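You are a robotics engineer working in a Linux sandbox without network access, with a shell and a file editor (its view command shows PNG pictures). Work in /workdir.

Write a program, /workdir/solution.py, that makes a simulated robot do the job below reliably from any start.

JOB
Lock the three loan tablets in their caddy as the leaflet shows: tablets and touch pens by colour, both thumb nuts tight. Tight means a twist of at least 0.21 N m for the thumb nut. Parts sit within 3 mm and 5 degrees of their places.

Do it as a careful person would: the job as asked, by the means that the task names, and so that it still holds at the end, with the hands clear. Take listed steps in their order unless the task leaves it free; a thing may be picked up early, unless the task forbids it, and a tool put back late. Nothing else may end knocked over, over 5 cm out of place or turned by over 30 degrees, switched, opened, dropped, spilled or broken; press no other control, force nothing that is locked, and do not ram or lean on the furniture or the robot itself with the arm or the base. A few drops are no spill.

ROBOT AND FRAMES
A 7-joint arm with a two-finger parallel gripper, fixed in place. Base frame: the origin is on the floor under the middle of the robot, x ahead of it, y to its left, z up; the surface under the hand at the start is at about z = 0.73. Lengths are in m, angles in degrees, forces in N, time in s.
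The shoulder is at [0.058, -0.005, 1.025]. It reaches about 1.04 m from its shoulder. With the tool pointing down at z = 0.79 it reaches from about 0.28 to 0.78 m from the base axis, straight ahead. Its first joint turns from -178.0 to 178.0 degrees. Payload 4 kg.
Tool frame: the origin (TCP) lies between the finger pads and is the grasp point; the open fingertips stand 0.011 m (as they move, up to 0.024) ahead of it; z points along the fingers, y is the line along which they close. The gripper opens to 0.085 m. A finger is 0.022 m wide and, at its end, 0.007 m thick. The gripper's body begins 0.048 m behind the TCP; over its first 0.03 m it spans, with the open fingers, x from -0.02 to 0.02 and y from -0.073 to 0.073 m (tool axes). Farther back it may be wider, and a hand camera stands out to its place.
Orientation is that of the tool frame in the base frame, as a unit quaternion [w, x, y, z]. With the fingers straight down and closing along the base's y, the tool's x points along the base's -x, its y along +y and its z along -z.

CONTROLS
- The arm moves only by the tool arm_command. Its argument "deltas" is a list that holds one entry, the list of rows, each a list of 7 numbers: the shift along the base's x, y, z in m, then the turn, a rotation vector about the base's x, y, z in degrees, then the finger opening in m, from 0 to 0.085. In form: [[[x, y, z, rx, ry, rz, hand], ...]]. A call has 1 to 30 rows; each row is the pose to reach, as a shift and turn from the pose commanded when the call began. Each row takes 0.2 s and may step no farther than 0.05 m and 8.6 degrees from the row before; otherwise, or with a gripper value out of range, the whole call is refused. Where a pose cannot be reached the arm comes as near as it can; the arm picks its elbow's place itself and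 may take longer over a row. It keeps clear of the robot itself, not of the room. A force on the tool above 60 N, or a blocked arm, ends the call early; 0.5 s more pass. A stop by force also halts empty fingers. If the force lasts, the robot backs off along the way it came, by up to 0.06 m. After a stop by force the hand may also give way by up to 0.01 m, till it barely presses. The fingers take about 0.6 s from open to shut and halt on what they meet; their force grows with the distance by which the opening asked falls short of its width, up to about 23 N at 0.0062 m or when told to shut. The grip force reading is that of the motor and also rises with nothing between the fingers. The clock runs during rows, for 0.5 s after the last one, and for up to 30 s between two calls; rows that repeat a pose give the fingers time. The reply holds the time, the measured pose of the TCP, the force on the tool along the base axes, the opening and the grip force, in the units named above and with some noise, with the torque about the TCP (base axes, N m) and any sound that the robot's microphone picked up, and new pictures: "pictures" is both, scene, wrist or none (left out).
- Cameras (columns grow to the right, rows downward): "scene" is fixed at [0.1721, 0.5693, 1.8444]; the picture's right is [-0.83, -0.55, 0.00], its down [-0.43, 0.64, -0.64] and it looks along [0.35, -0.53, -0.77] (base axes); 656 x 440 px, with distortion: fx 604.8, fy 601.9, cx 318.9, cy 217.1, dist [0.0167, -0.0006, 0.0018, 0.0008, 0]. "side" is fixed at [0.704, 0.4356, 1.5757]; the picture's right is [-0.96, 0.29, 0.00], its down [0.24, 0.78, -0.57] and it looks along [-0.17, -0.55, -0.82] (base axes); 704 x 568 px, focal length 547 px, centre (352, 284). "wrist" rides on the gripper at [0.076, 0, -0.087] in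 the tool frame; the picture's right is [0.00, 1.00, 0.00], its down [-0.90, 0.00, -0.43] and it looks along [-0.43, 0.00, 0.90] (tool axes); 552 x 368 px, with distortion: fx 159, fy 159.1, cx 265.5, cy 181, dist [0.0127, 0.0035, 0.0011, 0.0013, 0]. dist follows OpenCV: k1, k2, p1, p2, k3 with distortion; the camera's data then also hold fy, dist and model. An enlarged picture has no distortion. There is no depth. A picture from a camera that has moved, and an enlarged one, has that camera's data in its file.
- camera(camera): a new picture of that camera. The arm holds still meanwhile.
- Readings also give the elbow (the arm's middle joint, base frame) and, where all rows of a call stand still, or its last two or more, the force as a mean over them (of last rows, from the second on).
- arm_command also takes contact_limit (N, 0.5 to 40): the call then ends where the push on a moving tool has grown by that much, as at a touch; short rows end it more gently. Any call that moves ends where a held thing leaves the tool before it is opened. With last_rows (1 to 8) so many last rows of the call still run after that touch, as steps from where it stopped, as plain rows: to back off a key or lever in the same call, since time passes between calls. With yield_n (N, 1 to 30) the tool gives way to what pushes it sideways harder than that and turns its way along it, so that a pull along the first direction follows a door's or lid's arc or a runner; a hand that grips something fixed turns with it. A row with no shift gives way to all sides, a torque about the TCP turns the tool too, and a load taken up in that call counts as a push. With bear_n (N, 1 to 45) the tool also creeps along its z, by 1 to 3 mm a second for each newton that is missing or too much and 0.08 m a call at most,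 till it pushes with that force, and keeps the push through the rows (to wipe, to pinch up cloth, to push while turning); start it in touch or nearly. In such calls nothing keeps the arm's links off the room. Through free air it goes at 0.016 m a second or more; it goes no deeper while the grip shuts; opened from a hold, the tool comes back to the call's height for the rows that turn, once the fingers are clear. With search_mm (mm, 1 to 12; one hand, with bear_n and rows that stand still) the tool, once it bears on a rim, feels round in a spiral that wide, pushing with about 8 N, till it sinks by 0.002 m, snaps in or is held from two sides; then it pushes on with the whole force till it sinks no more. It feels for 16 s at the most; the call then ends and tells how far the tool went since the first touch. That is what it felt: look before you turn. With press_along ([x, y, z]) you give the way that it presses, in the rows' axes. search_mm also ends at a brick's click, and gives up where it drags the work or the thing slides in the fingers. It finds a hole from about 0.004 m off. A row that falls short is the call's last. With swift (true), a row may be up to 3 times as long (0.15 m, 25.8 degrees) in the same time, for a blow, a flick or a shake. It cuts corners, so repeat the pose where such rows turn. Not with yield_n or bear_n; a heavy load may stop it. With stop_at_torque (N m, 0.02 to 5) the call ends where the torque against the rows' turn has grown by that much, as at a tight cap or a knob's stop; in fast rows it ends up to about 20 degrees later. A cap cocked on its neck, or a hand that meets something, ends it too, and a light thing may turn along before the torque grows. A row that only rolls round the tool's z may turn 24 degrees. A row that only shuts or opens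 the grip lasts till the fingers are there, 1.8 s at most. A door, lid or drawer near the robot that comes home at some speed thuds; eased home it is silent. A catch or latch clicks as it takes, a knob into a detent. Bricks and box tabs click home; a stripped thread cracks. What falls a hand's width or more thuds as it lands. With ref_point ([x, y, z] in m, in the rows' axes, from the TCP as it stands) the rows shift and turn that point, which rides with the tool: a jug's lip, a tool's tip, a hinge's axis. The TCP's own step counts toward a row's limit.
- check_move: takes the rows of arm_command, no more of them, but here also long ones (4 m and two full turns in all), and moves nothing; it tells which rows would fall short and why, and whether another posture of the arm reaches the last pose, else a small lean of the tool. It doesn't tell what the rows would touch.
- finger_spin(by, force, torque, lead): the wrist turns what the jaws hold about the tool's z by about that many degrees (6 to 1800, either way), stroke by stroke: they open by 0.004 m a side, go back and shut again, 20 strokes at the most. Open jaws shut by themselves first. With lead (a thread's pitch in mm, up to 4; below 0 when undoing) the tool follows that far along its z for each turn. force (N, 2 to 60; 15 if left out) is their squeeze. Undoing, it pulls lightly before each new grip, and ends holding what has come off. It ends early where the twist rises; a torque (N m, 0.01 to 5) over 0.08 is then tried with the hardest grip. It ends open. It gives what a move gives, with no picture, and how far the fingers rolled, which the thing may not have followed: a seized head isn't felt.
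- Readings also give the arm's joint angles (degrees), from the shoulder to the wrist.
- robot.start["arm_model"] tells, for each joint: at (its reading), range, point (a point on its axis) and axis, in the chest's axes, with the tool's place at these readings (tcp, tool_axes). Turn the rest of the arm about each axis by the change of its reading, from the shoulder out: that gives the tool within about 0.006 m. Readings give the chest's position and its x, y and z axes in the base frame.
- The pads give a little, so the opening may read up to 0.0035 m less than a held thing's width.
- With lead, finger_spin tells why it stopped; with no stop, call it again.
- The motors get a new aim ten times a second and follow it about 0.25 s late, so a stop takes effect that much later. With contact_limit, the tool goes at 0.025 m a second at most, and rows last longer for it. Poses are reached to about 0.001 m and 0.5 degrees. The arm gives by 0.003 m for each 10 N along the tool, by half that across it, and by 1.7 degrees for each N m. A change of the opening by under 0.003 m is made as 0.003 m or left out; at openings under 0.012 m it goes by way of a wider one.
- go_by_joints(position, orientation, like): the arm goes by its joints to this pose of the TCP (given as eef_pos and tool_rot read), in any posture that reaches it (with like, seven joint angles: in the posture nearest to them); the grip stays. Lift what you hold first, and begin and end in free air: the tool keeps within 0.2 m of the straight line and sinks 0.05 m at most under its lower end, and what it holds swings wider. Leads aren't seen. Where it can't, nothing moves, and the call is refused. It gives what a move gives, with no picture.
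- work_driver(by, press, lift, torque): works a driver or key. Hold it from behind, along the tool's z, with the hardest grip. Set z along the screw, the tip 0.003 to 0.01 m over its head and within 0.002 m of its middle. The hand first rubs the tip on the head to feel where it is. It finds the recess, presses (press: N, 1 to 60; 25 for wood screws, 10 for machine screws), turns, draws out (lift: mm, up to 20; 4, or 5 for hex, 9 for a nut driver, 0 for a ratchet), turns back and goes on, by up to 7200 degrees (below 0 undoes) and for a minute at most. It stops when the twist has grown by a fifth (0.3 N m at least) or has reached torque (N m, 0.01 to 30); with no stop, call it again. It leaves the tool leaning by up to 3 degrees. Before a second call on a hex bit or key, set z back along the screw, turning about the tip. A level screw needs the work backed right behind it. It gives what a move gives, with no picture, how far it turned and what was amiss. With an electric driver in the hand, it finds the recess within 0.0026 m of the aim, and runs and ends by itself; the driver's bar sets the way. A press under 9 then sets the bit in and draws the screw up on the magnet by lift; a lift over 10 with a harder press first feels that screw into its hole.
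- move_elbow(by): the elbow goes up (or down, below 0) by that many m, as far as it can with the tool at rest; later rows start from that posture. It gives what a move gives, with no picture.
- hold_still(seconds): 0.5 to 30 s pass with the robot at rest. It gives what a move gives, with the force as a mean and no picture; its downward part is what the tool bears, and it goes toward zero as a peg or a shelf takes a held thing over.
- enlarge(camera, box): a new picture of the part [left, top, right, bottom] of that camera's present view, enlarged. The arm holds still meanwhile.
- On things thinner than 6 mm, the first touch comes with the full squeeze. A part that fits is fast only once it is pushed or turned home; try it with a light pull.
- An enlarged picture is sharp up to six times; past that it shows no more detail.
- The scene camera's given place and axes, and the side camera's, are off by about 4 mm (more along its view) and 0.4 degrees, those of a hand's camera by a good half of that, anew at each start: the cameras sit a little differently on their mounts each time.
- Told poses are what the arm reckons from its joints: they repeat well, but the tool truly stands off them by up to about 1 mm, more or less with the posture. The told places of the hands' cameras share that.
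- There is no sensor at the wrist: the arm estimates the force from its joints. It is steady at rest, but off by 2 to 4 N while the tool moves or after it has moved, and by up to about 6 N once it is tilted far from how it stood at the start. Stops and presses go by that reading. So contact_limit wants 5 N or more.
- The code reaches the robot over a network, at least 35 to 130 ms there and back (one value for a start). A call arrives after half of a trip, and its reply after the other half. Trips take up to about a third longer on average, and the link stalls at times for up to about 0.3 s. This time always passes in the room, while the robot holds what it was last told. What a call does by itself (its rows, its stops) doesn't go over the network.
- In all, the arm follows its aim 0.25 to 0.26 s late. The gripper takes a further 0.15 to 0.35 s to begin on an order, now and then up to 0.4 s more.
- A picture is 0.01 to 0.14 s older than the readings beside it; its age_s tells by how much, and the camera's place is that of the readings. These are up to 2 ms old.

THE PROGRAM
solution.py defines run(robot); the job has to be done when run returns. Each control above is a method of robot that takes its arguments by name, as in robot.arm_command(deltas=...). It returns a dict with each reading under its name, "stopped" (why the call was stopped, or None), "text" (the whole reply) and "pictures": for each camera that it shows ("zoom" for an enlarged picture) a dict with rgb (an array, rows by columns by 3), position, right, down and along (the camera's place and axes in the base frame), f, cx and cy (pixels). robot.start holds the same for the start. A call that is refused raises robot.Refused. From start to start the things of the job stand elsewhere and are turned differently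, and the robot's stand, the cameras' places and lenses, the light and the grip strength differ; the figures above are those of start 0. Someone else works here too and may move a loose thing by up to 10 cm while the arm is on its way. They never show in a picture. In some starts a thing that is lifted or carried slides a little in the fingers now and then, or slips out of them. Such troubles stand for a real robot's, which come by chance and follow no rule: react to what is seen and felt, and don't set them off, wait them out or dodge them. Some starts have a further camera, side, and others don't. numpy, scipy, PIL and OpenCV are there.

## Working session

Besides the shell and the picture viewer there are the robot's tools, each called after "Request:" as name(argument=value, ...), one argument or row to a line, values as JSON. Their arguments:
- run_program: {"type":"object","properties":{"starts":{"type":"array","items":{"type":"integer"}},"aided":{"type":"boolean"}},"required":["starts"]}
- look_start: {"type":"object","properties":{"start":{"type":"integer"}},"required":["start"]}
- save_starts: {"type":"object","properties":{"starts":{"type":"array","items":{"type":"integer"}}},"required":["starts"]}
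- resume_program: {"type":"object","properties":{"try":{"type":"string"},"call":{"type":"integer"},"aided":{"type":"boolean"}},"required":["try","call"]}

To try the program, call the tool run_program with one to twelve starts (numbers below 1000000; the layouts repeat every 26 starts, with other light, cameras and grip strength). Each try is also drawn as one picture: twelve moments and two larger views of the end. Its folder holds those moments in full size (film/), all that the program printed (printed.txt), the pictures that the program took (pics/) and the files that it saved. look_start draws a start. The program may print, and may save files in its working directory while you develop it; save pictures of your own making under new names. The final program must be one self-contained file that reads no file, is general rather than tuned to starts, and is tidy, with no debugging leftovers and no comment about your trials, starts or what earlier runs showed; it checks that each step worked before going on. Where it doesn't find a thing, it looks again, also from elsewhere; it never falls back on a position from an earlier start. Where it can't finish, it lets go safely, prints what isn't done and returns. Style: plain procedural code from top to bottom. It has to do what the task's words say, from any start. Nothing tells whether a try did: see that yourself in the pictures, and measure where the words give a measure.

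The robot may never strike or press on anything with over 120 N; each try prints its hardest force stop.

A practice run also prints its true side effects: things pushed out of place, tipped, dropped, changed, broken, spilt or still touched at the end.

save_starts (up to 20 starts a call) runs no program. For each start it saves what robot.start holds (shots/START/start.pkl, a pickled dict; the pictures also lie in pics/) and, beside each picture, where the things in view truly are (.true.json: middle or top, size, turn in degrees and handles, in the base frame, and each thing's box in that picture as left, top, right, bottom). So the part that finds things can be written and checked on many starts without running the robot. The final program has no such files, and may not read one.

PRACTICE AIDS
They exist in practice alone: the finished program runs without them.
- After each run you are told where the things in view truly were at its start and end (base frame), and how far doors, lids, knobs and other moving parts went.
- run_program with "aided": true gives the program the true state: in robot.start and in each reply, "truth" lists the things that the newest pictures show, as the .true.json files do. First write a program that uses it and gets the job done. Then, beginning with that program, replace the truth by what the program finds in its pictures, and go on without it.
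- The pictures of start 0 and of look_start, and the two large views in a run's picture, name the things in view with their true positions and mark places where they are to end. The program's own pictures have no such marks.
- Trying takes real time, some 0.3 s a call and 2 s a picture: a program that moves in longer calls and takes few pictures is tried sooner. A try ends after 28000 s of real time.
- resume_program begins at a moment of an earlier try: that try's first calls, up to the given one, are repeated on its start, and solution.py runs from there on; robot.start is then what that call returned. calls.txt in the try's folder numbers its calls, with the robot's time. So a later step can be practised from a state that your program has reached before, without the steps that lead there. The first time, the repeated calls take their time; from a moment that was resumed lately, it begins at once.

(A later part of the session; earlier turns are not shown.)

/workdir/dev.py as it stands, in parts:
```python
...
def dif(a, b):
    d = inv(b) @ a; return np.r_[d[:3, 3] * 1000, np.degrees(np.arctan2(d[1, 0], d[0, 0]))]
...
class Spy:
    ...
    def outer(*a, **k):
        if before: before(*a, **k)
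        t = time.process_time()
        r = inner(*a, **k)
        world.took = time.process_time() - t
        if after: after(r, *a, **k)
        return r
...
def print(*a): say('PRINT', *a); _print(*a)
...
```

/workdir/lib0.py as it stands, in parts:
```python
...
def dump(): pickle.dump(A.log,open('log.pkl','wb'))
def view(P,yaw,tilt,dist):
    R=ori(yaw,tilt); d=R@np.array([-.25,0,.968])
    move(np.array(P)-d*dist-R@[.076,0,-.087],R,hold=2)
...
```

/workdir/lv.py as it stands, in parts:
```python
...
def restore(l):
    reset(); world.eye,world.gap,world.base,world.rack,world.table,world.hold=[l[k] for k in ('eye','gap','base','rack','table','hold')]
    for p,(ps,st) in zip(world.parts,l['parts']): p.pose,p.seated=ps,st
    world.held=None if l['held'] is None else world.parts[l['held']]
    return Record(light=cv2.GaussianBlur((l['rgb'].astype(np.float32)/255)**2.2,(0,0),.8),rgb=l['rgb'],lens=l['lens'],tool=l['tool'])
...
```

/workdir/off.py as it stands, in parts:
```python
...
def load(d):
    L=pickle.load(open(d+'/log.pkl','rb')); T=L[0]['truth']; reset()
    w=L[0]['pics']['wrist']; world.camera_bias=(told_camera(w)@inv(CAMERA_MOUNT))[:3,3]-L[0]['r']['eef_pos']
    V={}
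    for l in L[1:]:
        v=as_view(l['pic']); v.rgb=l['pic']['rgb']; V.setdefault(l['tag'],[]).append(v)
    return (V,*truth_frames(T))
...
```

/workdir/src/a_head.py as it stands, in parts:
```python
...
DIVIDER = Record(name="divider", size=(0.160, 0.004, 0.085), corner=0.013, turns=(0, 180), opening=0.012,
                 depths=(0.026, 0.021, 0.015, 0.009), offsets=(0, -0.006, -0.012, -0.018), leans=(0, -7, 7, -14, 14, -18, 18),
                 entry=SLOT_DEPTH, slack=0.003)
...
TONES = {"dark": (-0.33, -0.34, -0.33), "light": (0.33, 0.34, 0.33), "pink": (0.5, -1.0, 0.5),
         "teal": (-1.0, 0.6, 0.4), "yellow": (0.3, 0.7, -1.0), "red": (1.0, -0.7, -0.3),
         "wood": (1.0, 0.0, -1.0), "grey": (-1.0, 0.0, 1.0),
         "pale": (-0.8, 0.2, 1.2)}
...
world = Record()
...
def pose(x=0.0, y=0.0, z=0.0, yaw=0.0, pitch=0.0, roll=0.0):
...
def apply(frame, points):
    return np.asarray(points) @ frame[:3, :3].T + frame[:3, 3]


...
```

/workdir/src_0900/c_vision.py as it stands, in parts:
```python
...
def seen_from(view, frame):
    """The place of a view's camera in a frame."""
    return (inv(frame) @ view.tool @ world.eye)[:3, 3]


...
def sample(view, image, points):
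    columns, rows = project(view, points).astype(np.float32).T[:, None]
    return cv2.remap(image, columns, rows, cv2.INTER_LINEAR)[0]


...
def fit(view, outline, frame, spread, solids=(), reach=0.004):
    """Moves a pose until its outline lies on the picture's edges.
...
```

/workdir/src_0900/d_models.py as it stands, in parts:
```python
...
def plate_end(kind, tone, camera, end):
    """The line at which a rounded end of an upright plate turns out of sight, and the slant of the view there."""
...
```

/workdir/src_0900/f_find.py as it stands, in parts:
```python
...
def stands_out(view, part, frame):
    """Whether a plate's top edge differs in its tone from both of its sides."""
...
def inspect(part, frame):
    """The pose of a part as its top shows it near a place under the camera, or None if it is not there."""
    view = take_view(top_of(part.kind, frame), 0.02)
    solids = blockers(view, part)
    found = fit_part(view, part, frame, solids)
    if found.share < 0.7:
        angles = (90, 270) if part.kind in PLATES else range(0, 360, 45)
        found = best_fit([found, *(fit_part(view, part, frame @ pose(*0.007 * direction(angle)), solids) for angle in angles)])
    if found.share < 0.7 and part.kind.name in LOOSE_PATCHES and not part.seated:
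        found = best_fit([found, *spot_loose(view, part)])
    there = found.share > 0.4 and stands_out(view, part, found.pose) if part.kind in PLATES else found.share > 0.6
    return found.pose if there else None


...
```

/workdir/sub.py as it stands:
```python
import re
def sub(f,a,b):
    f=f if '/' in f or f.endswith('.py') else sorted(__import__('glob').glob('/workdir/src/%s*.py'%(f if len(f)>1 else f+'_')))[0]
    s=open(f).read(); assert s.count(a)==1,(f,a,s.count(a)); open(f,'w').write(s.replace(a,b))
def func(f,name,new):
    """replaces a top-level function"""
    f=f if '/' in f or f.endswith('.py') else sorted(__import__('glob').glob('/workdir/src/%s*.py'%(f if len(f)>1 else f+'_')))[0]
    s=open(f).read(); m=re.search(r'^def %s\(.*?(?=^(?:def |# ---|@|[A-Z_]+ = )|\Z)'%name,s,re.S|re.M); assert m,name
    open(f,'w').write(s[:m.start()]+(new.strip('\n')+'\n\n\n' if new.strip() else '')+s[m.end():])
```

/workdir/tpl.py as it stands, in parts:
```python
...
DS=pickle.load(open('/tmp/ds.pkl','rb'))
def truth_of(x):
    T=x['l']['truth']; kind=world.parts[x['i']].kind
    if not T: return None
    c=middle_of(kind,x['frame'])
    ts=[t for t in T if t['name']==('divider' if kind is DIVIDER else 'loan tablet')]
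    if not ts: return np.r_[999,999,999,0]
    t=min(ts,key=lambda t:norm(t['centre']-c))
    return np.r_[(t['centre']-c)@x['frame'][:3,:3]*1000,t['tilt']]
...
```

View /workdir/pics/t.png

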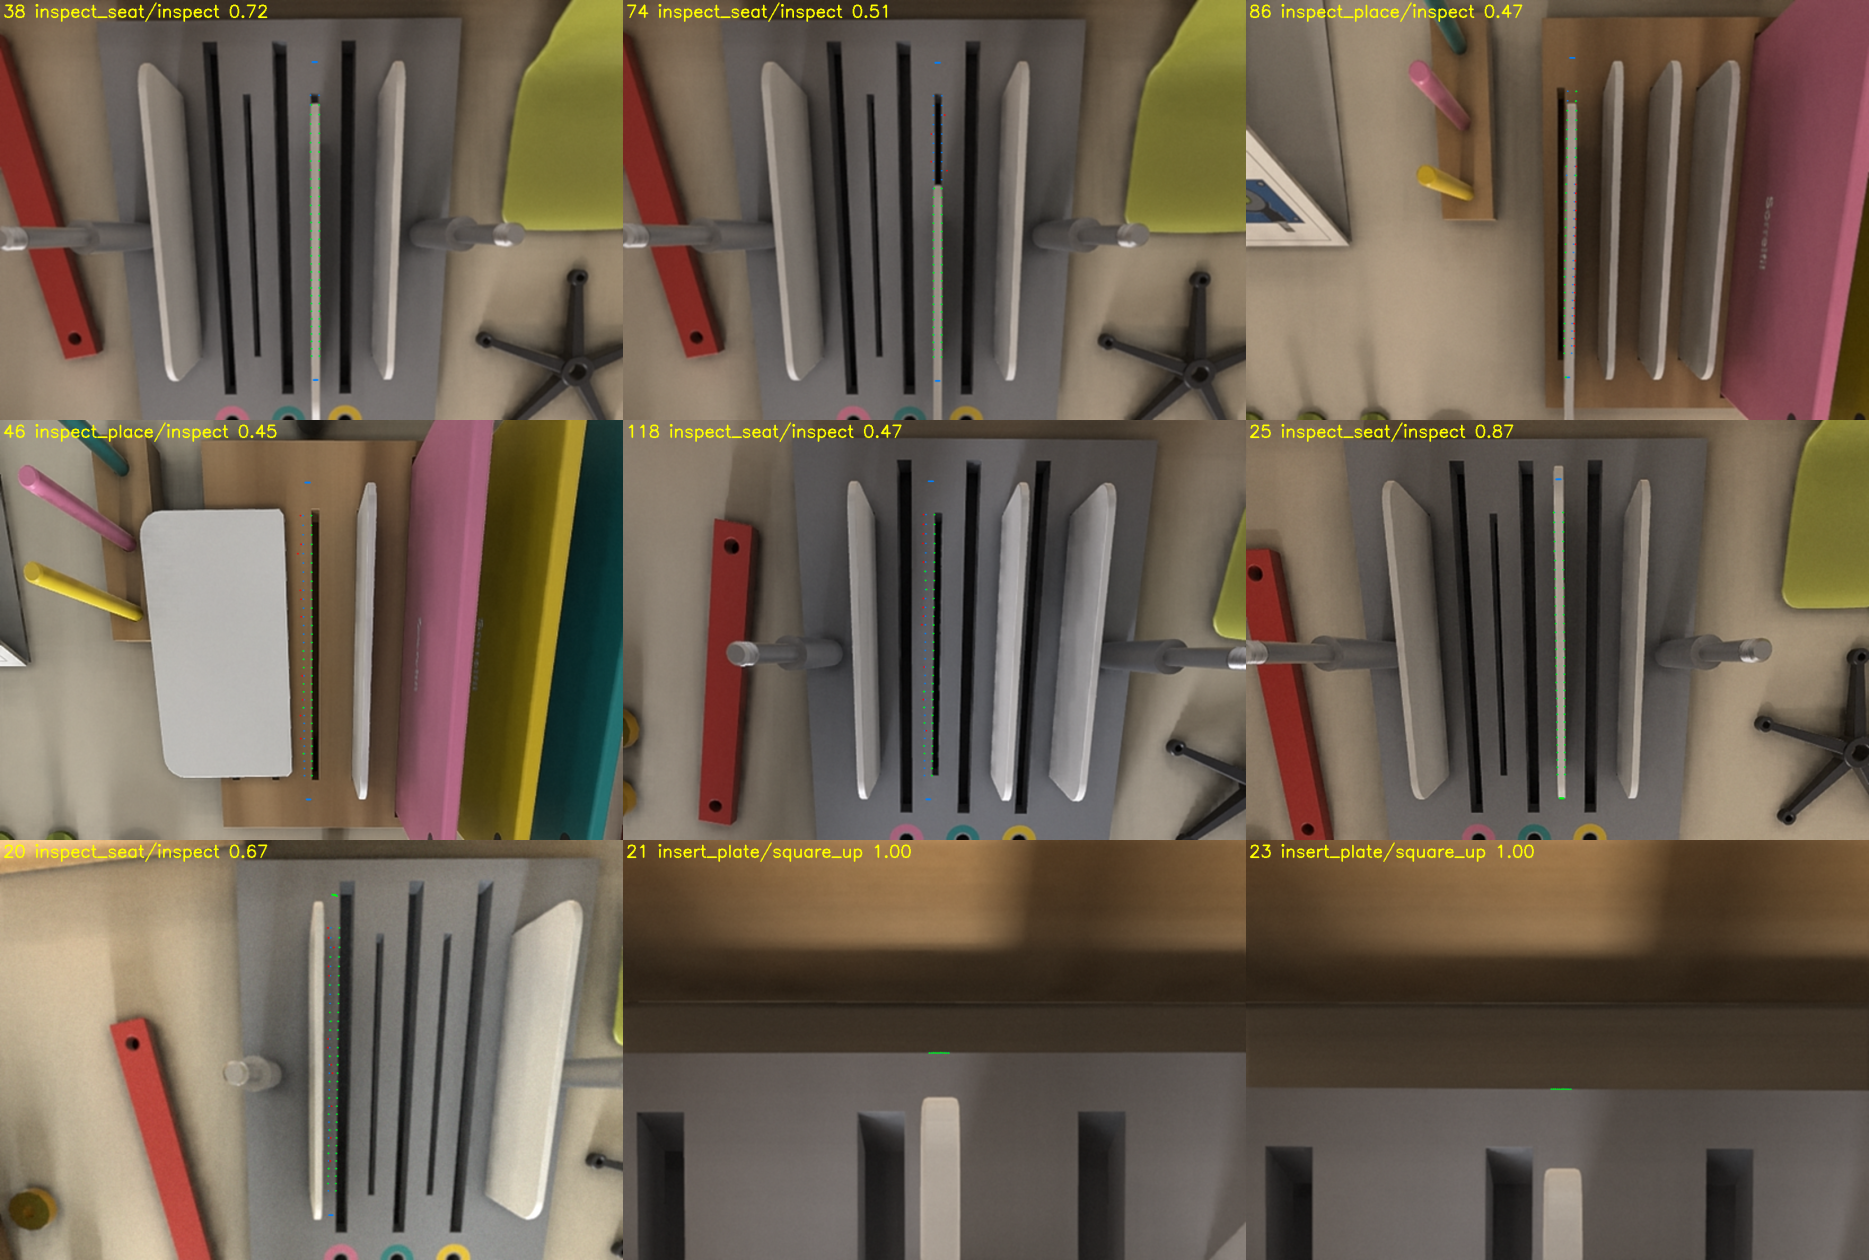

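```bash
cd /workdir && cat > tpl2.py <<'E'
from tpl import *
def end_shift(view, part, frame, end, thr=0.19):
    kind=part.kind; tone=part.colour or "light"
    place=plate_end(kind,tone,seen_from(view,frame),end)[0][:,:3].mean(0)
    shifts=np.arange(-0.02,0.02,0.00025)
    def tones(y):
        return np.log(sample(view,view.light,apply(frame,place+np.outer(shifts,[end,0,0])+[0,y,0]))+0.01)@TONES[tone]
    ridge=np.min([np.max([tones(0)-tones(side*(kind.size[1]/2+aside)) for aside in (0.0015,0.0035,0.0055)],0) for side in (-1,1)],0)
    return shifts[np.cumsum(np.clip(ridge-thr,-.1,.1)).argmax()], ridge
if __name__=='__main__':
    R=[]
    for k,x in enumerate(DS):
        if x['kind']=='square' or x['e']>30: continue
        v=restore(x['l']); part=world.parts[x['i']]; t=truth_of(x)
        if not x['l']['fits']: continue
        share,_,fr,_=x['l']['fits'][0]
        if norm((fr-x['frame'])[:3,3])>.02: continue
        good=None if t is None else bool((abs(t[:3])<[4,6,3]).all() and t[3]<5)
        e=[end_shift(v,part,fr,end)[0]*1000 for end in (-1,1)]
        f=[fit(v,plate_end(part.kind,part.colour or 'light',seen_from(v,fr),end)[0],fr,(.003,0,0,0,0,0),reach=.002) for end in (-1,1)]
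        R.append((k,x['run'],x['n'],x['kind'],x['i'],good,share,stands_out(v,part,fr),e,[q.support for q in f],[dif(q.pose,fr)[0] for q in f],seen_from(v,fr)[:2]*1000))
    pickle.dump(R,open('/tmp/R.pkl','wb'))
    for div in (True,False):
        G=[r for r in R if (r[4]<4)==div and r[5] is not False and r[7]]
        E=np.array([r[8] for r in G]); print('divider' if div else 'tablet',len(G)); print(np.percentile(E,[0,1,5,50,95,99,100],axis=0).T)
        for r in G:
            if abs(np.array(r[8])-np.median(E,0)).max()>(2.5 if div else 5): print('  ',*r[:6],'%.2f'%r[6],np.array(r[8]),np.array(r[9]),np.array(r[10]),r[11])
    print('bad')
    for r in R:
        if r[5] is False and r[7] and r[6]>.3: print('  ',*r[:6],'%.2f'%r[6],np.array(r[8]),np.array(r[9]),np.array(r[10]),r[11])
E
export OMP_NUM_THREADS=1 OPENBLAS_NUM_THREADS=1; time python3 tpl2.py
```

```text
divider 387
[[ 0.25  0.25  0.5   1.   13.85 16.5  16.75]
 [-3.75 -0.28  0.    0.25  0.75  0.75  1.  ]]
   6 033_start28 23 place 3 True 1.00 [16.5  -0.25] [1. 1.] [ 0.08 -0.03] [ 0.28 -2.45]
   23 033_start30 23 place 3 True 1.00 [ 7.75 -0.25] [1. 1.] [ 0.06 -0.11] [ 2.24 -0.68]
   96 033_start37 23 place 3 True 1.00 [16.75 -0.25] [1. 1.] [ 0.1  -0.11] [2.64 0.28]
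   130 033_start39 23 place 3 True 1.00 [14.  -0.5] [1. 1.] [ 0.05 -0.09] [2.03 1.19]
   156 033_start42 25 place 3 True 1.00 [13.25  0.  ] [1. 1.] [-0.13  0.13] [ 1.28 -0.74]
   190 033_start45 23 place 3 True 1.00 [5.   0.25] [1. 1.] [-0.15  0.38] [4.41 0.11]
   222 035_start22 30 place 3 True 1.00 [16.25  0.  ] [1. 1.] [ 0.05 -0.07] [0.11 2.58]
   235 035_start3 29 place 3 True 1.00 [15.75  0.  ] [1. 1.] [-0.1  0. ] [ 0.16 -1.85]
   248 035_start39 29 place 3 True 1.00 [12.5 -0.5] [1. 1.] [ 0.13 -0.1 ] [2.04 1.92]
   249 035_start39 31 place 3 True 1.00 [11.  0.] [1. 1.] [ 0.03 -0.02] [ 3.15 -0.07]
   250 035_start39 33 place 3 True 1.00 [16.25 -0.25] [1. 1.] [ 0.09 -0.1 ] [0.24 2.46]
   251 035_start39 35 place 3 True 1.00 [ 9.75 -0.25] [1. 1.] [ 0.05 -0.04] [0.36 0.73]
   252 035_start39 37 place 3 True 1.00 [5.75 0.  ] [1. 1.] [-0.05  0.02] [4.12 0.82]
   253 035_start39 39 place 3 True 1.00 [15.5  -0.25] [1. 1.] [ 0.03 -0.05] [2.16 3.03]
   268 036_start39 0 place 3 True 1.00 [16.25 -0.25] [1. 1.] [-0.   -0.02] [3.19 1.27]
   281 038_start0 25 place 3 True 1.00 [16.25  0.  ] [1. 1.] [ 0.03 -0.05] [1.27 0.45]
   305 038_start11 23 place 3 True 1.00 [14.  0.] [1. 1.] [-0.01  0.01] [-0.21  0.04]
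   314 038_start12 23 place 3 True 1.00 [10.  0.] [1. 1.] [-0.17  0.14] [-0.34  1.01]
   331 038_start2 23 place 3 True 1.00 [15.   -0.25] [1. 1.] [ 0.14 -0.08] [ 1.9  -1.36]
   350 038_start5 26 seat 1 True 0.72 [ 5.25 -3.75] [0.   0.27] [0.   0.01] [-3.27  4.83]
   397 039_start52 23 place 3 None 1.00 [16.  0.] [1. 1.] [ 0.16 -0.11] [ 1.56 -2.2 ]
   414 039_start53 24 place 3 None 1.00 [16.5  -0.25] [1. 1.] [ 0.23 -0.17] [ 0.85 -1.82]
   449 039_start55 23 place 3 None 1.00 [16.5  0. ] [1. 1.] [ 0.02 -0.  ] [-0.69  2.07]
   468 039_start58 27 place 3 None 1.00 [14.75  0.25] [1. 1.] [ 0.08 -0.07] [ 0.13 -1.48]
   487 039_start59 25 place 3 None 1.00 [16.75  0.  ] [1. 1.] [0.   0.02] [-2.15 -0.64]
   521 039_start68 25 place 3 None 1.00 [14.75  0.  ] [1. 1.] [ 0.18 -0.13] [-0.47 -2.62]
   571 039_start74 24 place 3 None 1.00 [13.5  0. ] [1. 1.] [0.04 0.08] [ 1.23 -0.71]
   643 055_start0 75 place 3 True 1.00 [16.    0.25] [1. 1.] [ 0.01 -0.02] [ 1.54 -0.98]
   710 055_start2 90 place 3 True 1.00 [16.   -0.25] [1. 1.] [ 0.06 -0.14] [ 2.23 -0.86]
   784 055_start5 40 place 3 True 1.00 [13.  0.] [1. 1.] [ 0.08 -0.02] [-1.65  2.49]
   886 055_start9 25 place 3 True 1.00 [16.75  0.  ] [1. 1.] [0.04 0.02] [-1.88 -1.81]
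tablet 266
[[-5.5  -4.42 -1.    0.25 12.75 13.25 15.25]
 [-6.5  -4.42 -0.75  0.75  2.    2.95  6.75]]
   14 033_start28 59 seat 4 True 0.92 [12.    1.75] [0.5 1. ] [1.77 1.12] [-0.47 -2.56]
   15 033_start28 61 seat 5 True 0.78 [12.   1.5] [1. 1.] [3.39 0.8 ] [ 0.23 -2.07]
   16 033_start28 63 seat 6 True 0.92 [13.    0.25] [0.83 1.  ] [ 6.15 -0.47] [-0.84 -1.28]
   35 033_start30 65 seat 4 True 0.89 [12.25  1.  ] [0.33 1.  ] [1.22 0.58] [ 2.34 -0.87]
   36 033_start30 67 seat 5 True 0.82 [11.5   1.75] [0.92 1.  ] [1.89 1.21] [ 1.77 -0.84]
   37 033_start30 69 seat 6 True 0.92 [12.25  0.5 ] [1. 1.] [ 3.84 -0.31] [ 1.56 -0.83]
   52 033_start32 67 seat 4 True 0.93 [11.75  0.  ] [1. 1.] [ 3.11 -0.53] [ 1.38 -1.05]
   53 033_start32 69 seat 5 True 0.87 [13.    1.25] [0.92 1.  ] [ 0.58 -0.27] [ 0.77 -1.24]
   54 033_start32 71 seat 6 True 0.95 [12.25  1.75] [0.08 1.  ] [-3.51 -0.27] [ 1.81 -1.23]
   69 033_start34 60 seat 4 True 0.91 [11.5   1.25] [0.58 1.  ] [3.7  0.94] [-1.18 -0.11]
   70 033_start34 62 seat 5 True 0.74 [12.  1.] [1. 1.] [1.23 0.49] [-2.03 -0.56]
   71 033_start34 64 seat 6 True 0.93 [12.  1.] [0.75 1.  ] [ 3.61 -0.7 ] [-0.91 -0.03]
   81 033_start35 32 seat 4 True 0.77 [-5.5   6.75] [0. 0.] [-0. -0.] [5.72 0.44]
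   87 033_start35 65 seat 4 True 0.91 [11.75  2.25] [0.08 1.  ] [1.79 1.64] [0.79 1.11]
   88 033_start35 67 seat 5 True 0.84 [11.75  2.25] [1. 1.] [1.7  1.47] [0.35 1.12]
   89 033_start35 69 seat 6 True 0.96 [12.75  1.75] [0.08 1.  ] [ 1.13 -0.41] [0.34 1.43]
   104 033_start37 62 seat 4 True 0.87 [13.25  0.75] [0. 1.] [0.   0.33] [2.92 0.15]
   105 033_start37 64 seat 5 True 0.88 [12.    0.75] [0.42 1.  ] [ 1.27 -0.7 ] [2.78 0.16]
   106 033_start37 66 seat 6 True 0.86 [12.5   0.25] [0. 1.] [ 0.   -1.67] [2.95 0.27]
   121 033_start38 59 seat 4 True 0.88 [11.75  1.25] [0. 1.] [0. 1.] [1.75 1.01]
   122 033_start38 61 seat 5 True 0.85 [11.75  1.75] [1. 1.] [2.   0.76] [0.89 2.28]
   123 033_start38 63 seat 6 True 0.92 [13.   1.5] [1. 1.] [ 0.91 -0.06] [0.66 1.78]
   138 033_start39 62 seat 4 True 0.93 [12.   1.5] [0.17 1.  ] [1.61 0.91] [1.46 1.41]
   139 033_start39 64 seat 5 True 0.80 [13.    0.75] [0.75 1.  ] [3.2 0.4] [1.79 0.35]
   140 033_start39 66 seat 6 True 0.70 [7.25 4.25] [0.5  0.42] [ 0.38 -1.11] [6.6  0.73]
   141 033_start39 69 seat 6 True 0.85 [12.5  0.5] [0.08 1.  ] [1.43 0.15] [2.03 0.95]
   164 033_start42 62 seat 4 True 0.90 [12.   -0.25] [0.33 0.83] [ 2.4  -0.53] [ 0.73 -1.04]
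   165 033_start42 64 seat 5 True 0.86 [12.25  0.5 ] [1. 1.] [ 2.53 -0.12] [ 1.05 -1.26]
   166 033_start42 66 seat 6 True 0.83 [12.25  0.75] [0.92 1.  ] [ 2.29 -1.47] [ 1.97 -0.62]
   181 033_start43 59 seat 4 True 0.90 [11.75  0.5 ] [0. 1.] [0.   0.38] [ 0.93 -0.79]
   182 033_start43 61 seat 5 True 0.89 [11.5  -0.25] [1. 1.] [ 3.41 -1.05] [ 1.89 -0.35]
   183 033_start43 63 seat 6 True 0.95 [9.5  1.25] [0.67 1.  ] [1.94 0.45] [ 1.88 -1.07]
   193 033_start45 34 seat 4 True 0.71 [ 5.75 -4.25] [0. 0.] [0. 0.] [ 0.35 -1.17]
   200 033_start45 67 seat 4 True 0.85 [12.   0.5] [0.92 1.  ] [ 2.71 -0.24] [ 5.2  -1.18]
   201 033_start45 69 seat 5 True 0.91 [12.    2.25] [1. 1.] [0.97 1.48] [4.4  0.12]
   202 033_start45 71 seat 6 True 0.95 [12.5   2.25] [0.17 1.  ] [0.52 1.24] [5.2  0.21]
   263 035_start40 43 seat 4 True 0.55 [ 6.   -4.75] [1. 0.] [-1.61  0.  ] [-4.72 -1.35]
   265 035_start40 46 seat 4 True 0.73 [ 7.5 -6.5] [0.92 0.  ] [-3.27  0.  ] [-6.77 -1.44]
   266 035_start40 49 seat 4 True 0.52 [ 8.  -6.5] [0.92 0.  ] [-3.4  0. ] [-6.28 -2.55]
   360 038_start5 50 place 6 True 0.93 [-5.    0.25] [0.92 1.  ] [ 0.   -1.56] [0.31 2.84]
   405 039_start52 59 seat 4 None 0.92 [11.5  1. ] [0. 1.] [-0.    1.21] [ 1.91 -1.98]
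   406 039_start52 61 seat 5 None 0.82 [12.25  1.  ] [1. 1.] [ 0.91 -0.31] [ 1.22 -1.26]
   407 039_start52 63 seat 6 None 0.94 [12.5  0.5] [0.92 1.  ] [ 0.8  -0.56] [ 1.05 -1.09]
   422 039_start53 60 seat 4 None 0.93 [11.5  0. ] [0. 1.] [ 0.   -0.39] [ 1.17 -2.34]
   423 039_start53 62 seat 5 None 0.93 [8.   0.75] [0.42 0.67] [ 1.37 -0.61] [ 0.27 -1.79]
   424 039_start53 64 seat 6 None 0.93 [14.   0.5] [0.67 1.  ] [ 0.35 -0.78] [ 1.08 -1.21]
   440 039_start54 64 seat 4 None 0.94 [12.   1.5] [0.42 1.  ] [1.36 1.03] [ 1.2 -0.8]
   441 039_start54 66 seat 5 None 0.83 [11.75  2.  ] [0.58 1.  ] [3.48 1.11] [ 1.2  -0.25]
   442 039_start54 68 seat 6 None 0.97 [12.5  0. ] [1. 1.] [ 3.63 -1.9 ] [ 0.29 -0.77]
   457 039_start55 62 seat 4 None 0.97 [13.25 -0.75] [1. 1.] [-0.13 -2.07] [ 1.66 -2.4 ]
   458 039_start55 64 seat 5 None 0.82 [12.75 -0.5 ] [1. 1.] [-0.24 -1.67] [ 0.69 -2.51]
   459 039_start55 66 seat 6 None 0.96 [12.25 -0.5 ] [1. 1.] [ 0.12 -1.8 ] [ 0.28 -2.08]
   478 039_start58 67 seat 4 None 0.90 [11.5  1.5] [0.5 1. ] [-3.77  0.83] [ 0.33 -0.23]
   479 039_start58 69 seat 5 None 0.86 [12.5  1.5] [0.5  0.58] [-3.14 -0.03] [ 0.68 -1.26]
   480 039_start58 71 seat 6 None 0.94 [12.25  0.25] [0.   0.92] [ 0.  -1.6] [ 0.18 -1.5 ]
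   495 039_start59 64 seat 4 None 0.92 [12.    0.75] [0.33 0.92] [0.5 0.3] [-2.03 -0.77]
   496 039_start59 66 seat 5 None 0.80 [12.75  0.75] [1. 1.] [ 0.22 -0.1 ] [-1.54 -0.44]
   497 039_start59 68 seat 6 None 0.92 [13.25  1.5 ] [0.42 1.  ] [ 1.18 -0.31] [-1.66 -1.15]
   512 039_start66 59 seat 4 None 0.87 [11.5  1.5] [0.75 1.  ] [1.83 0.92] [ 2.13 -0.18]
   513 039_start66 61 seat 5 None 0.86 [12.   1.5] [1. 1.] [1.66 1.06] [1.38 0.31]
   514 039_start66 63 seat 6 None 0.91 [15.25  2.  ] [0.83 1.  ] [4.07 0.1 ] [1.86 0.01]
   530 039_start68 63 seat 4 None 0.88 [11.75  1.25] [0.83 1.  ] [-4.12  0.78] [ 1.11 -2.3 ]
   531 039_start68 65 seat 5 None 0.60 [12.    0.25] [0.75 1.  ] [ 0.25 -0.36] [-0.56 -4.79]
   532 039_start68 67 seat 6 None 0.94 [12.5  -0.25] [1. 1.] [ 1.93 -1.71] [-0.58 -4.31]
   547 039_start70 60 seat 4 None 0.97 [12.5  1. ] [0. 1.] [-0.    0.41] [-2.27 -1.07]
   548 039_start70 62 seat 5 None 0.70 [12.5  1. ] [1. 1.] [1.57 0.28] [-1.88 -1.14]
   549 039_start70 64 seat 6 None 0.94 [13.   0.5] [0.75 1.  ] [ 0.58 -1.38] [-1.56 -0.85]
   579 039_start74 60 seat 4 None 0.93 [12.   1.5] [0.08 1.  ] [-4.61  0.83] [ 0.5  -0.31]
   580 039_start74 62 seat 5 None 0.91 [11.75  1.  ] [0.33 1.  ] [1.24 0.32] [-0.11 -0.7 ]
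   581 039_start74 64 seat 6 None 0.96 [12.5   1.75] [0.08 0.58] [ 0.53 -0.98] [0.55 0.12]
   653 055_start0 126 seat 4 True 0.94 [12.5   0.75] [0. 1.] [0.   0.42] [1.45 0.09]
   654 055_start0 128 seat 5 True 0.91 [12.  1.] [0.67 1.  ] [0.57 0.34] [ 0.78 -0.24]
   655 055_start0 130 seat 6 True 0.96 [12.5  0.5] [0. 1.] [-0.   -1.61] [ 1.61 -0.07]
   696 055_start10 77 seat 4 True 0.92 [11.5   0.25] [0.17 1.  ] [ 0.05 -0.06] [2.87 0.2 ]
   697 055_start10 79 seat 5 True 0.89 [12.    0.75] [1. 1.] [ 0.71 -0.21] [2.5  0.54]
   698 055_start10 81 seat 6 True 0.93 [12.75  1.5 ] [0.92 1.  ] [-5.2   0.13] [3.02 1.07]
   790 055_start5 55 place 6 True 0.87 [-4.75 -0.5 ] [1. 1.] [-0.56 -2.73] [-1.46  1.88]
   792 055_start5 98 seat 4 True 0.92 [12.75  0.  ] [0.5 1. ] [ 1.24 -0.8 ] [-1.07  3.11]
   793 055_start5 100 seat 5 True 0.89 [12.25 -1.25] [0.08 1.  ] [ 0.38 -1.73] [-1.69  2.43]
   794 055_start5 102 seat 6 True 0.97 [12.25 -1.25] [0.   0.58] [ 0.   -1.53] [-0.81  2.22]
   847 055_start7 124 seat 4 True 0.91 [11.75  0.25] [0.5 1. ] [ 2.83 -0.23] [1.79 0.58]
   848 055_start7 126 seat 5 True 0.82 [12.  0.] [1. 1.] [-0.03 -0.77] [1.01 0.71]
   849 055_start7 128 seat 6 True 0.92 [12.5   0.25] [0.75 1.  ] [ 2.96 -1.9 ] [0.51 1.62]
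bad
   223 035_start22 32 place 3 False 0.87 [16.75  0.25] [1. 1.] [-5.53  0.04] [1.17 2.78]
   224 035_start22 34 place 3 False 0.87 [7.25 0.25] [0. 1.] [-0.    0.03] [1.35 0.16]
   225 035_start22 36 place 3 False 0.87 [13.5   0.25] [0. 1.] [0.   0.03] [1.36 2.21]
   226 035_start22 38 place 3 False 0.67 [11.75  0.25] [0. 1.] [-0.    0.02] [5.47 1.83]
   227 035_start22 40 place 3 False 0.64 [1.5 6. ] [1. 0.] [-0.03  0.  ] [6.03 1.37]
   228 035_start22 42 place 3 False 0.73 [7.25 0.25] [0. 1.] [0. 0.] [1.64 2.02]
   267 035_start40 50 place 4 False 0.68 [ 7.75 -6.75] [0.92 0.  ] [-3.65  0.  ] [ 0.83 -2.38]
   613 053_start9 21 place 2 False 0.87 [0.75 7.  ] [1. 1.] [ 0.07 -0.89] [-5.4  -1.89]
   614 053_start9 25 seat 2 False 0.87 [0.75 5.75] [1. 0.] [-0.02  0.  ] [-1.28 -2.02]
   632 055_start0 31 seat 2 False 0.53 [  5.75 -20.  ] [0. 0.] [-0. -0.] [1.18 9.72]
   633 055_start0 38 seat 2 False 0.72 [ 19.75 -18.  ] [0. 0.] [0. 0.] [ 1.46 -0.23]
   642 055_start0 74 seat 2 False 0.51 [ 19.75 -20.  ] [0. 0.] [0. 0.] [ 1.05 -0.3 ]
   659 055_start1 86 place 0 False 0.47 [ 19.75 -12.5 ] [0.18 0.  ] [-0.28  0.  ] [0.59 4.17]
   660 055_start1 92 place 0 False 0.73 [ 19.75 -12.  ] [0. 0.] [0. 0.] [2.59 1.14]
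   753 055_start3 46 place 2 False 0.45 [-16.25 -12.5 ] [0. 0.] [0. 0.] [ 0.33 -5.62]
   754 055_start3 52 place 2 False 0.52 [-17.75 -12.25] [0. 0.] [0. 0.] [ 0.62 -4.09]
   755 055_start3 58 place 2 False 0.48 [-17.75 -11.75] [0. 0.] [0. 0.] [ 2.01 -3.4 ]
   756 055_start3 64 place 2 False 0.41 [-19. -13.] [0. 0.] [0. 0.] [ 0.71 -3.32]
   757 055_start3 70 place 2 False 0.47 [-18.25 -12.75] [0. 0.] [0. 0.] [-0.29 -2.56]
   758 055_start3 76 place 2 False 0.43 [-18.25 -11.5 ] [0. 0.] [0. 0.] [ 1.32 -2.36]
   759 055_start3 82 place 2 False 0.41 [-17.75 -11.5 ] [0. 0.] [0. 0.] [ 0.71 -3.08]
   760 055_start3 88 place 2 False 0.49 [-18.25 -11.5 ] [0. 0.] [-0. -0.] [-0.18 -2.8 ]
   761 055_start3 94 place 2 False 0.42 [-15.5  -11.75] [0. 0.] [0. 0.] [-0.19 -2.8 ]
   869 055_start8 90 seat 3 False 0.37 [-20.   -13.25] [0. 0.] [0. 0.] [ 2.18 -3.58]
   871 055_start8 118 seat 3 False 0.47 [-20.   -13.25] [0. 0.] [0. 0.] [ 2.42 -3.83]
real	0m27.923s
user	0m27.175s
sys	0m0.634s
```

```bash
cd /workdir && cat > tpl3.py <<'E'
from tpl2 import *
R=pickle.load(open('/tmp/R.pkl','rb'))
G=[r for r in R if r[4]<4 and r[5] is not False and r[7]]
print('share',np.percentile([r[6] for r in G],[0,1,2,5,10,50]))
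for r in G:
    if min(r[9])<.9 or max(abs(np.array(r[10])))>.8 or r[6]<.9: print('  ',*r[:6],'%.2f'%r[6],np.array(r[8]),np.array(r[9]),np.array(r[10]),r[11])
print('square')
for k,x in enumerate(DS):
    if x['kind']!='square': continue
    v=restore(x['l']); part=world.held; fr=v.tool@inv(world.hold); kind=part.kind
    e=end_shift(v,part,fr,1)[0]
    tone=part.colour or 'light'
    old=fit(v,plate_end(kind,tone,seen_from(v,fr),1)[0],fr,(.01,0,0,0,0,0),reach=.007)
    f2=fr@pose(e); new=fit(v,plate_end(kind,tone,seen_from(v,f2),1)[0],f2,(.01,0,0,0,0,0),reach=.0015)
    x['i']=world.parts.index(part) if False else [p is part for p in world.parts].index(True); x['frame']=fr; t=truth_of(x)
    print(k,x['run'],x['n'],kind.name,'ridge %.1f old %.1f %.1f new %.1f %.1f'%(e*1000,dif(old.pose,fr)[0],old.support,dif(new.pose,fr)[0],new.support),t)
E
export OMP_NUM_THREADS=1 OPENBLAS_NUM_THREADS=1; time python3 tpl3.py
```

```text
share [0.55 0.66 0.72 0.98 1.   1.  ]
   5 033_start28 22 seat 2 True 0.72 [1.   0.25] [1. 1.] [-0.01  0.02] [-0.33 -0.14]
   58 033_start34 17 seat 1 True 0.86 [0.75 0.25] [1. 1.] [ 0.   -0.05] [-0.57  2.36]
   93 033_start37 17 seat 1 True 0.76 [0.5  0.75] [1. 1.] [ 0.09 -0.08] [ 3.6  -2.56]
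   232 035_start3 21 seat 1 True 0.76 [0.25 0.75] [1. 1.] [ 0.09 -0.02] [-0.03 -0.66]
   261 035_start40 35 seat 3 True 0.67 [1.   0.75] [1. 1.] [-0.06  0.05] [1.76 1.92]
   342 038_start5 12 seat 0 True 0.55 [ 0.5 -0.5] [0.82 0.73] [ 0.17 -0.36] [0.21 2.32]
   344 038_start5 15 seat 0 True 0.72 [1.   0.25] [1. 1.] [-0.15  0.1 ] [-0.23  5.07]
   350 038_start5 26 seat 1 True 0.72 [ 5.25 -3.75] [0.   0.27] [0.   0.01] [-3.27  4.83]
   413 039_start53 23 seat 2 None 0.66 [0.75 0.  ] [1. 1.] [ 0.06 -0.08] [1.21 0.5 ]
   482 039_start59 14 seat 0 None 0.63 [0.75 0.25] [1. 1.] [-0.07  0.11] [-1.55  0.92]
   484 039_start59 19 seat 1 None 0.86 [0.75 0.25] [1. 1.] [-0.01 -0.02] [-2.2   1.44]
   728 055_start24 43 place 1 True 0.83 [0.75 0.25] [1. 1.] [ 0.12 -0.1 ] [1.46 3.86]
   781 055_start5 34 seat 1 True 0.87 [0.5 0.5] [1. 1.] [ 0.62 -0.05] [-0.61  2.1 ]
   803 055_start6 40 place 1 True 0.63 [0.75 0.25] [1. 1.] [ 0.1  -0.09] [1.45 2.64]
   829 055_start7 36 seat 1 True 0.63 [1.   0.25] [1. 1.] [-0.06  0.02] [ 0.76 -1.42]
   830 055_start7 37 place 2 True 0.86 [1.   0.25] [1. 1.] [ 0.08 -0.11] [1.02 2.39]
   859 055_start8 32 place 1 True 0.84 [1.   0.25] [1. 1.] [ 0.05 -0.04] [1.48 1.26]
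square
275 038_start0 11 divider ridge 0.3 old 0.0 1.0 new 0.0 1.0 [-0.48  0.5  -1.11  0.  ]
362 038_start6 11 divider ridge 1.0 old 0.9 1.0 new 0.9 1.0 [ 0.47 -0.28 -0.58  0.  ]
369 038_start7 13 divider ridge 0.0 old 0.0 1.0 new 0.0 1.0 [-0.77 -0.6  -1.58  0.  ]
438 039_start54 41 tablet ridge -0.5 old -0.4 1.0 new -0.4 1.0 None
461 039_start58 11 divider ridge 1.0 old 0.9 1.0 new 0.9 1.0 None
466 039_start58 23 divider ridge 0.8 old -0.1 1.0 new -0.1 1.0 None
469 039_start58 30 divider ridge 1.3 old 1.1 1.0 new 1.1 1.0 None
476 039_start58 47 tablet ridge 0.5 old 0.3 1.0 new 0.3 1.0 None
526 039_start68 38 tablet ridge 0.5 old 0.7 1.0 new 0.7 1.0 None
553 039_start73 16 divider ridge -0.5 old -0.4 1.0 new -0.4 1.0 None
620 054_start9 22 divider ridge 0.0 old 0.0 1.0 new 0.0 1.0 [-0.78  0.64  0.09  0.  ]
627 055_start0 21 divider ridge -0.5 old -0.5 1.0 new -0.4 1.0 [-1.64 -0.27 -1.12  0.  ]
628 055_start0 23 divider ridge -6.2 old 0.6 1.0 new -6.2 0.0 [-9.3  -0.25 -1.2   0.  ]
629 055_start0 25 divider ridge -3.0 old 4.1 1.0 new -2.2 0.1 [-14.22   0.37  -1.21   0.  ]
630 055_start0 27 divider ridge -1.5 old 5.5 1.0 new -1.5 0.0 [-21.2    0.18  -0.42   0.  ]
635 055_start0 58 divider ridge -2.2 old 4.8 1.0 new -2.2 0.0 [-9.01  0.27 -0.66  0.  ]
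636 055_start0 60 divider ridge -2.5 old 4.3 1.0 new -3.7 0.1 [-17.96  -0.35  -0.91   0.  ]
637 055_start0 62 divider ridge -3.0 old 4.2 1.0 new -3.0 0.0 [-27.02   0.51  -1.03   0.  ]
638 055_start0 64 divider ridge -3.2 old 4.1 1.0 new -3.2 0.0 [-34.91  -0.04  -1.06   0.  ]
639 055_start0 66 divider ridge -3.0 old 4.0 1.0 new -3.0 0.0 [-41.51  -0.26  -0.85   0.  ]
640 055_start0 69 divider ridge -2.2 old 4.7 1.0 new -1.6 0.1 [-45.27  -0.33  -1.27   0.  ]
641 055_start0 71 divider ridge -6.5 old 4.4 1.0 new -6.5 0.0 [ -0.45 -49.08 -20.93   0.  ]
646 055_start0 83 tablet ridge -1.2 old -1.3 1.0 new -1.3 1.0 [-2.22  0.52 -0.68  0.  ]
651 055_start0 95 tablet ridge -1.0 old -1.0 1.0 new -1.0 1.0 [-1.65  0.52 -0.42  0.  ]
664 055_start1 108 divider ridge -20.0 old 1.6 0.9 new -20.0 0.0 [-26.81  -0.78  -1.     0.  ]
665 055_start1 110 divider ridge -20.0 old 2.1 1.0 new -20.0 0.0 [-32.68  -0.88   0.57   0.  ]
666 055_start1 112 divider ridge -20.0 old 2.1 1.0 new -20.0 0.0 [-36.66  -0.98  -0.51   0.  ]
667 055_start1 114 divider ridge -20.0 old 0.5 0.8 new -20.0 0.0 [-43.2   -0.38  -1.57   0.  ]
668 055_start1 116 divider ridge -20.0 old 1.0 0.6 new -20.0 0.0 [-49.8   -0.24  -0.77   0.  ]
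669 055_start1 119 divider ridge -20.0 old 1.9 0.8 new -20.0 0.0 [-53.89  -0.35  -0.44   0.  ]
670 055_start1 121 divider ridge -20.0 old 0.3 1.0 new -20.0 0.0 [-60.78  -0.78  -0.68   0.  ]
671 055_start1 123 divider ridge -20.0 old -0.3 1.0 new -20.0 0.0 [-63.7   -0.6   -1.56   0.  ]
672 055_start1 125 divider ridge -20.0 old 1.7 0.7 new -20.0 0.0 [-65.98  -0.23   0.99   0.  ]
673 055_start1 127 divider ridge -20.0 old 2.3 0.7 new -20.0 0.0 [-70.79  -0.07   0.28   0.  ]
674 055_start1 130 divider ridge -20.0 old 1.3 1.0 new -18.6 0.1 [-74.67  -0.01  -0.59   0.  ]
675 055_start1 132 divider ridge -20.0 old 1.7 1.0 new -20.0 0.0 [-77.64  -0.66  -1.54   0.  ]
676 055_start1 134 divider ridge -20.0 old 1.4 1.0 new -20.0 0.0 [-82.25  -0.58  -0.66   0.  ]
677 055_start1 136 divider ridge -20.0 old 2.0 0.5 new -20.0 0.0 [-86.04  -0.2   -0.43   0.  ]
678 055_start1 138 divider ridge -20.0 old 2.4 0.5 new -20.0 0.0 [-93.62  -1.14  -0.78   0.  ]
679 055_start1 141 divider ridge -20.0 old 1.5 0.5 new -20.0 0.0 [-101.51   -0.54   -1.12    0.  ]
680 055_start1 143 divider ridge -20.0 old 2.6 1.0 new -20.0 0.0 [-108.84    1.31   -0.19    1.  ]
706 055_start2 81 divider ridge 2.0 old 2.0 1.0 new 2.0 1.0 [ 0.97  0.07 -0.02  1.  ]
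726 055_start24 39 divider ridge 0.5 old 0.5 1.0 new 0.5 1.0 [-0.81 -0.28 -0.57  0.  ]
748 055_start3 35 divider ridge 0.0 old -0.0 1.0 new -0.0 1.0 [-1.54  0.44 -0.11  0.  ]
766 055_start4 26 divider ridge 2.0 old 2.0 1.0 new 2.0 1.0 [0.27 0.87 0.29 0.  ]
767 055_start4 28 divider ridge -0.2 old -0.3 1.0 new -0.3 1.0 [-0.56  1.42 -0.2   0.  ]
780 055_start5 31 divider ridge -0.5 old -0.6 1.0 new -0.6 1.0 [-0.18  0.03  2.11  0.  ]
801 055_start6 36 divider ridge 1.5 old 1.4 1.0 new 1.4 1.0 [-0.3  -1.09  1.6   0.  ]
804 055_start6 43 divider ridge -3.5 old -3.6 1.0 new -3.6 1.0 [-4.27 -0.82 -0.92  0.  ]
828 055_start7 33 divider ridge 1.3 old 1.3 1.0 new 1.3 1.0 [ 0.84 -0.57 -0.44  0.  ]
833 055_start7 54 divider ridge 1.8 old 1.8 1.0 new 1.8 1.0 [0.89 0.08 1.81 0.  ]
836 055_start7 61 divider ridge -2.5 old -2.6 1.0 new -2.6 1.0 [-3.8  -0.34 -0.21  0.  ]
839 055_start7 68 tablet ridge 1.0 old 1.0 1.0 new 1.0 1.0 [ 0.7  -0.93 -0.6   0.  ]
842 055_start7 75 tablet ridge 2.3 old 2.1 1.0 new 2.1 1.0 [ 1.   -1.23 -0.34  0.  ]
845 055_start7 82 tablet ridge 0.8 old 0.7 1.0 new 0.7 1.0 [ 0.11 -0.04 -0.42  0.  ]
856 055_start8 26 divider ridge 0.8 old 0.6 1.0 new 0.6 1.0 [-0.38 -0.64  0.95  0.  ]
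857 055_start8 28 divider ridge -1.2 old -1.4 1.0 new -1.4 1.0 [-2.92 -0.21  0.11  0.  ]
860 055_start8 35 divider ridge 0.8 old 0.6 1.0 new 0.6 1.0 [-0.23 -0.26 -1.08  0.  ]
877 055_start8 136 tablet ridge 0.3 old 0.6 1.0 new 0.6 1.0 [-0.18 -0.51 -0.46  0.  ]
880 055_start9 11 divider ridge 2.5 old 2.4 1.0 new 2.4 1.0 [ 2.11 -0.04 -0.14  0.  ]
real	0m3.996s
user	0m3.106s
sys	0m0.641s
```

```bash
cd /workdir && python3 - <<'E'
from sub import *
func('f_find','stands_out','''
def ridge(view, part, points, across):
    """The tone at some points of a plate's top edge, and by how much it there stands out from both sides."""
    def tones(aside):
        return np.log(sample(view, view.light, points + aside * across) + 0.01) @ TONES[part.colour or "light"]

    sides = [np.min([tones(side * (part.kind.size[1] / 2 + aside)) for aside in (0.0015, 0.0035, 0.0055)], 0) for side in (-1, 1)]
    return tones(0), tones(0) - np.maximum(*sides)


def overhang(view, part, frame, end):
    """How far an end of a plate's top edge shows beyond its place in a pose."""
    shifts = np.arange(-0.02, 0.02, 0.00025)
    place = plate_end(part.kind, "light", seen_from(view, frame), end)[0][:, :3].mean(0)
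    tone, contrast = ridge(view, part, apply(frame, place + np.outer(shifts, [end, 0, 0])), frame[:3, 1])
    alike = tone - np.median(tone[:20]) + 0.6
    return shifts[np.cumsum(np.clip(np.minimum(contrast - 0.19, alike), -0.1, 0.1)).argmax()]


def plate_shows(view, part, frame):
    """Whether a plate's top edge stands out and ends where it should.  A tablet's may run on into its pen's ring."""
    length, _, height = part.kind.size
    _, contrast = ridge(view, part, apply(frame, [(x, 0, height) for x in np.linspace(-0.4, 0.4, 21) * length]), frame[:3, 1])
    ends = np.array([overhang(view, part, frame, end) for end in (-1, 1)])
    return np.median(contrast) > 0.19 and (abs(ends).max() < 0.003 if part.kind is DIVIDER else abs(ends.min()) < 0.007)
''')
sub('f_find','stands_out(view, part, found.pose)','plate_shows(view, part, found.pose)')
E
cat > tpl4.py <<'E'
from tpl import *
R=pickle.load(open('/tmp/R.pkl','rb'))
for r in R:
    x=DS[r[0]]; v=restore(x['l']); part=world.parts[x['i']]; fr=x['l']['fits'][0][2]
    ok=plate_shows(v,part,fr) and r[6]>.4
    if ok!=(r[5] is not False): print(*r[:6],'%.2f'%r[6],r[7],ok,np.array([overhang(v,part,fr,e) for e in (-1,1)])*1000,r[11])
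print('square')
for k,x in enumerate(DS):
    if x['kind']!='square': continue
    v=restore(x['l']); part=world.held; fr=v.tool@inv(world.hold); kind=part.kind
    e=overhang(v,part,fr,1)
    tone=part.colour or 'light'
    f2=fr@pose(e); new=fit(v,plate_end(kind,tone,seen_from(v,f2),1)[0],f2,(.01,0,0,0,0,0),reach=.0015)
    x['i']=[p is part for p in world.parts].index(True); x['frame']=fr; t=truth_of(x)
    if new.support<.9 or t is not None and abs(dif(new.pose,fr)[0]-t[0]-.8)>1.2: print(k,x['run'],x['n'],kind.name,'ridge %.1f new %.1f %.1f'%(e*1000,dif(new.pose,fr)[0],new.support),t)
E
export OMP_NUM_THREADS=1 OPENBLAS_NUM_THREADS=1; time python3 tpl4.py
```

```text
248 035_start39 29 place 3 True 1.00 True False [ 0.5 -3.5] [2.04 1.92]
249 035_start39 31 place 3 True 1.00 True False [ 0.5  -3.75] [ 3.15 -0.07]
267 035_start40 50 place 4 False 0.68 True True [ 7.5  -6.75] [ 0.83 -2.38]
346 038_start5 20 seat 1 True 0.67 False False [-20.  -18.5] [-3.15 12.58]
348 038_start5 23 seat 1 True 0.52 False False [-20. -20.] [-6.36 12.49]
350 038_start5 26 seat 1 True 0.72 True False [ 4.75 -4.  ] [-3.27  4.83]
590 039_start77 28 place 3 None 0.69 False False [-19. -20.] [ 1.23 -2.57]
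591 039_start77 30 seat 3 None 0.33 False False [-20. -20.] [ 2.73 -5.4 ]
592 039_start77 31 place 3 None 0.64 False False [-13.5 -20. ] [-0.84 -2.14]
593 039_start77 33 seat 3 None 0.28 False False [-20. -20.] [ 0.24 -6.38]
594 039_start77 34 place 3 None 0.66 False False [-15.25 -20.  ] [5.77 4.91]
595 039_start77 36 seat 3 None 0.31 False False [-20. -20.] [-0.6  -5.08]
596 039_start77 37 place 3 None 0.53 False False [-13. -20.] [3.68 4.77]
597 039_start77 39 place 3 None 0.67 False False [-20. -20.] [ 1.75 -5.7 ]
598 039_start77 41 seat 3 None 0.42 False False [-20. -20.] [-1.31 -6.34]
599 039_start77 42 place 3 None 0.66 False False [-17.75 -20.  ] [-1.61 -5.65]
600 039_start77 44 seat 3 None 0.37 False False [-20. -20.] [-1.73 -5.89]
601 039_start77 45 place 3 None 0.62 False False [-13.5 -20. ] [2.38 2.2 ]
602 039_start77 47 seat 3 None 0.36 False False [-20. -20.] [ 0.62 -5.79]
square
630 055_start0 27 divider ridge -1.5 new -1.5 0.0 [-21.2    0.18  -0.42   0.  ]
636 055_start0 60 divider ridge -2.5 new -3.7 0.1 [-17.96  -0.35  -0.91   0.  ]
637 055_start0 62 divider ridge -3.0 new -3.0 0.0 [-27.02   0.51  -1.03   0.  ]
638 055_start0 64 divider ridge -3.2 new -3.2 0.0 [-34.91  -0.04  -1.06   0.  ]
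639 055_start0 66 divider ridge -3.0 new -3.0 0.0 [-41.51  -0.26  -0.85   0.  ]
640 055_start0 69 divider ridge -2.2 new -1.6 0.1 [-45.27  -0.33  -1.27   0.  ]
641 055_start0 71 divider ridge -6.5 new -6.5 0.0 [ -0.45 -49.08 -20.93   0.  ]
664 055_start1 108 divider ridge -20.0 new -20.0 0.0 [-26.81  -0.78  -1.     0.  ]
665 055_start1 110 divider ridge -20.0 new -20.0 0.0 [-32.68  -0.88   0.57   0.  ]
666 055_start1 112 divider ridge -20.0 new -20.0 0.0 [-36.66  -0.98  -0.51   0.  ]
667 055_start1 114 divider ridge -20.0 new -20.0 0.0 [-43.2   -0.38  -1.57   0.  ]
668 055_start1 116 divider ridge -20.0 new -20.0 0.0 [-49.8   -0.24  -0.77   0.  ]
669 055_start1 119 divider ridge -20.0 new -20.0 0.0 [-53.89  -0.35  -0.44   0.  ]
670 055_start1 121 divider ridge -20.0 new -20.0 0.0 [-60.78  -0.78  -0.68   0.  ]
671 055_start1 123 divider ridge -20.0 new -20.0 0.0 [-63.7   -0.6   -1.56   0.  ]
672 055_start1 125 divider ridge -20.0 new -20.0 0.0 [-65.98  -0.23   0.99   0.  ]
673 055_start1 127 divider ridge -20.0 new -20.0 0.0 [-70.79  -0.07   0.28   0.  ]
674 055_start1 130 divider ridge -20.0 new -18.6 0.1 [-74.67  -0.01  -0.59   0.  ]
675 055_start1 132 divider ridge -20.0 new -20.0 0.0 [-77.64  -0.66  -1.54   0.  ]
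676 055_start1 134 divider ridge -20.0 new -20.0 0.0 [-82.25  -0.58  -0.66   0.  ]
677 055_start1 136 divider ridge -20.0 new -20.0 0.0 [-86.04  -0.2   -0.43   0.  ]
678 055_start1 138 divider ridge -20.0 new -20.0 0.0 [-93.62  -1.14  -0.78   0.  ]
679 055_start1 141 divider ridge -20.0 new -20.0 0.0 [-101.51   -0.54   -1.12    0.  ]
680 055_start1 143 divider ridge -20.0 new -20.0 0.0 [-108.84    1.31   -0.19    1.  ]
real	0m8.784s
user	0m7.832s
sys	0m0.601s
```

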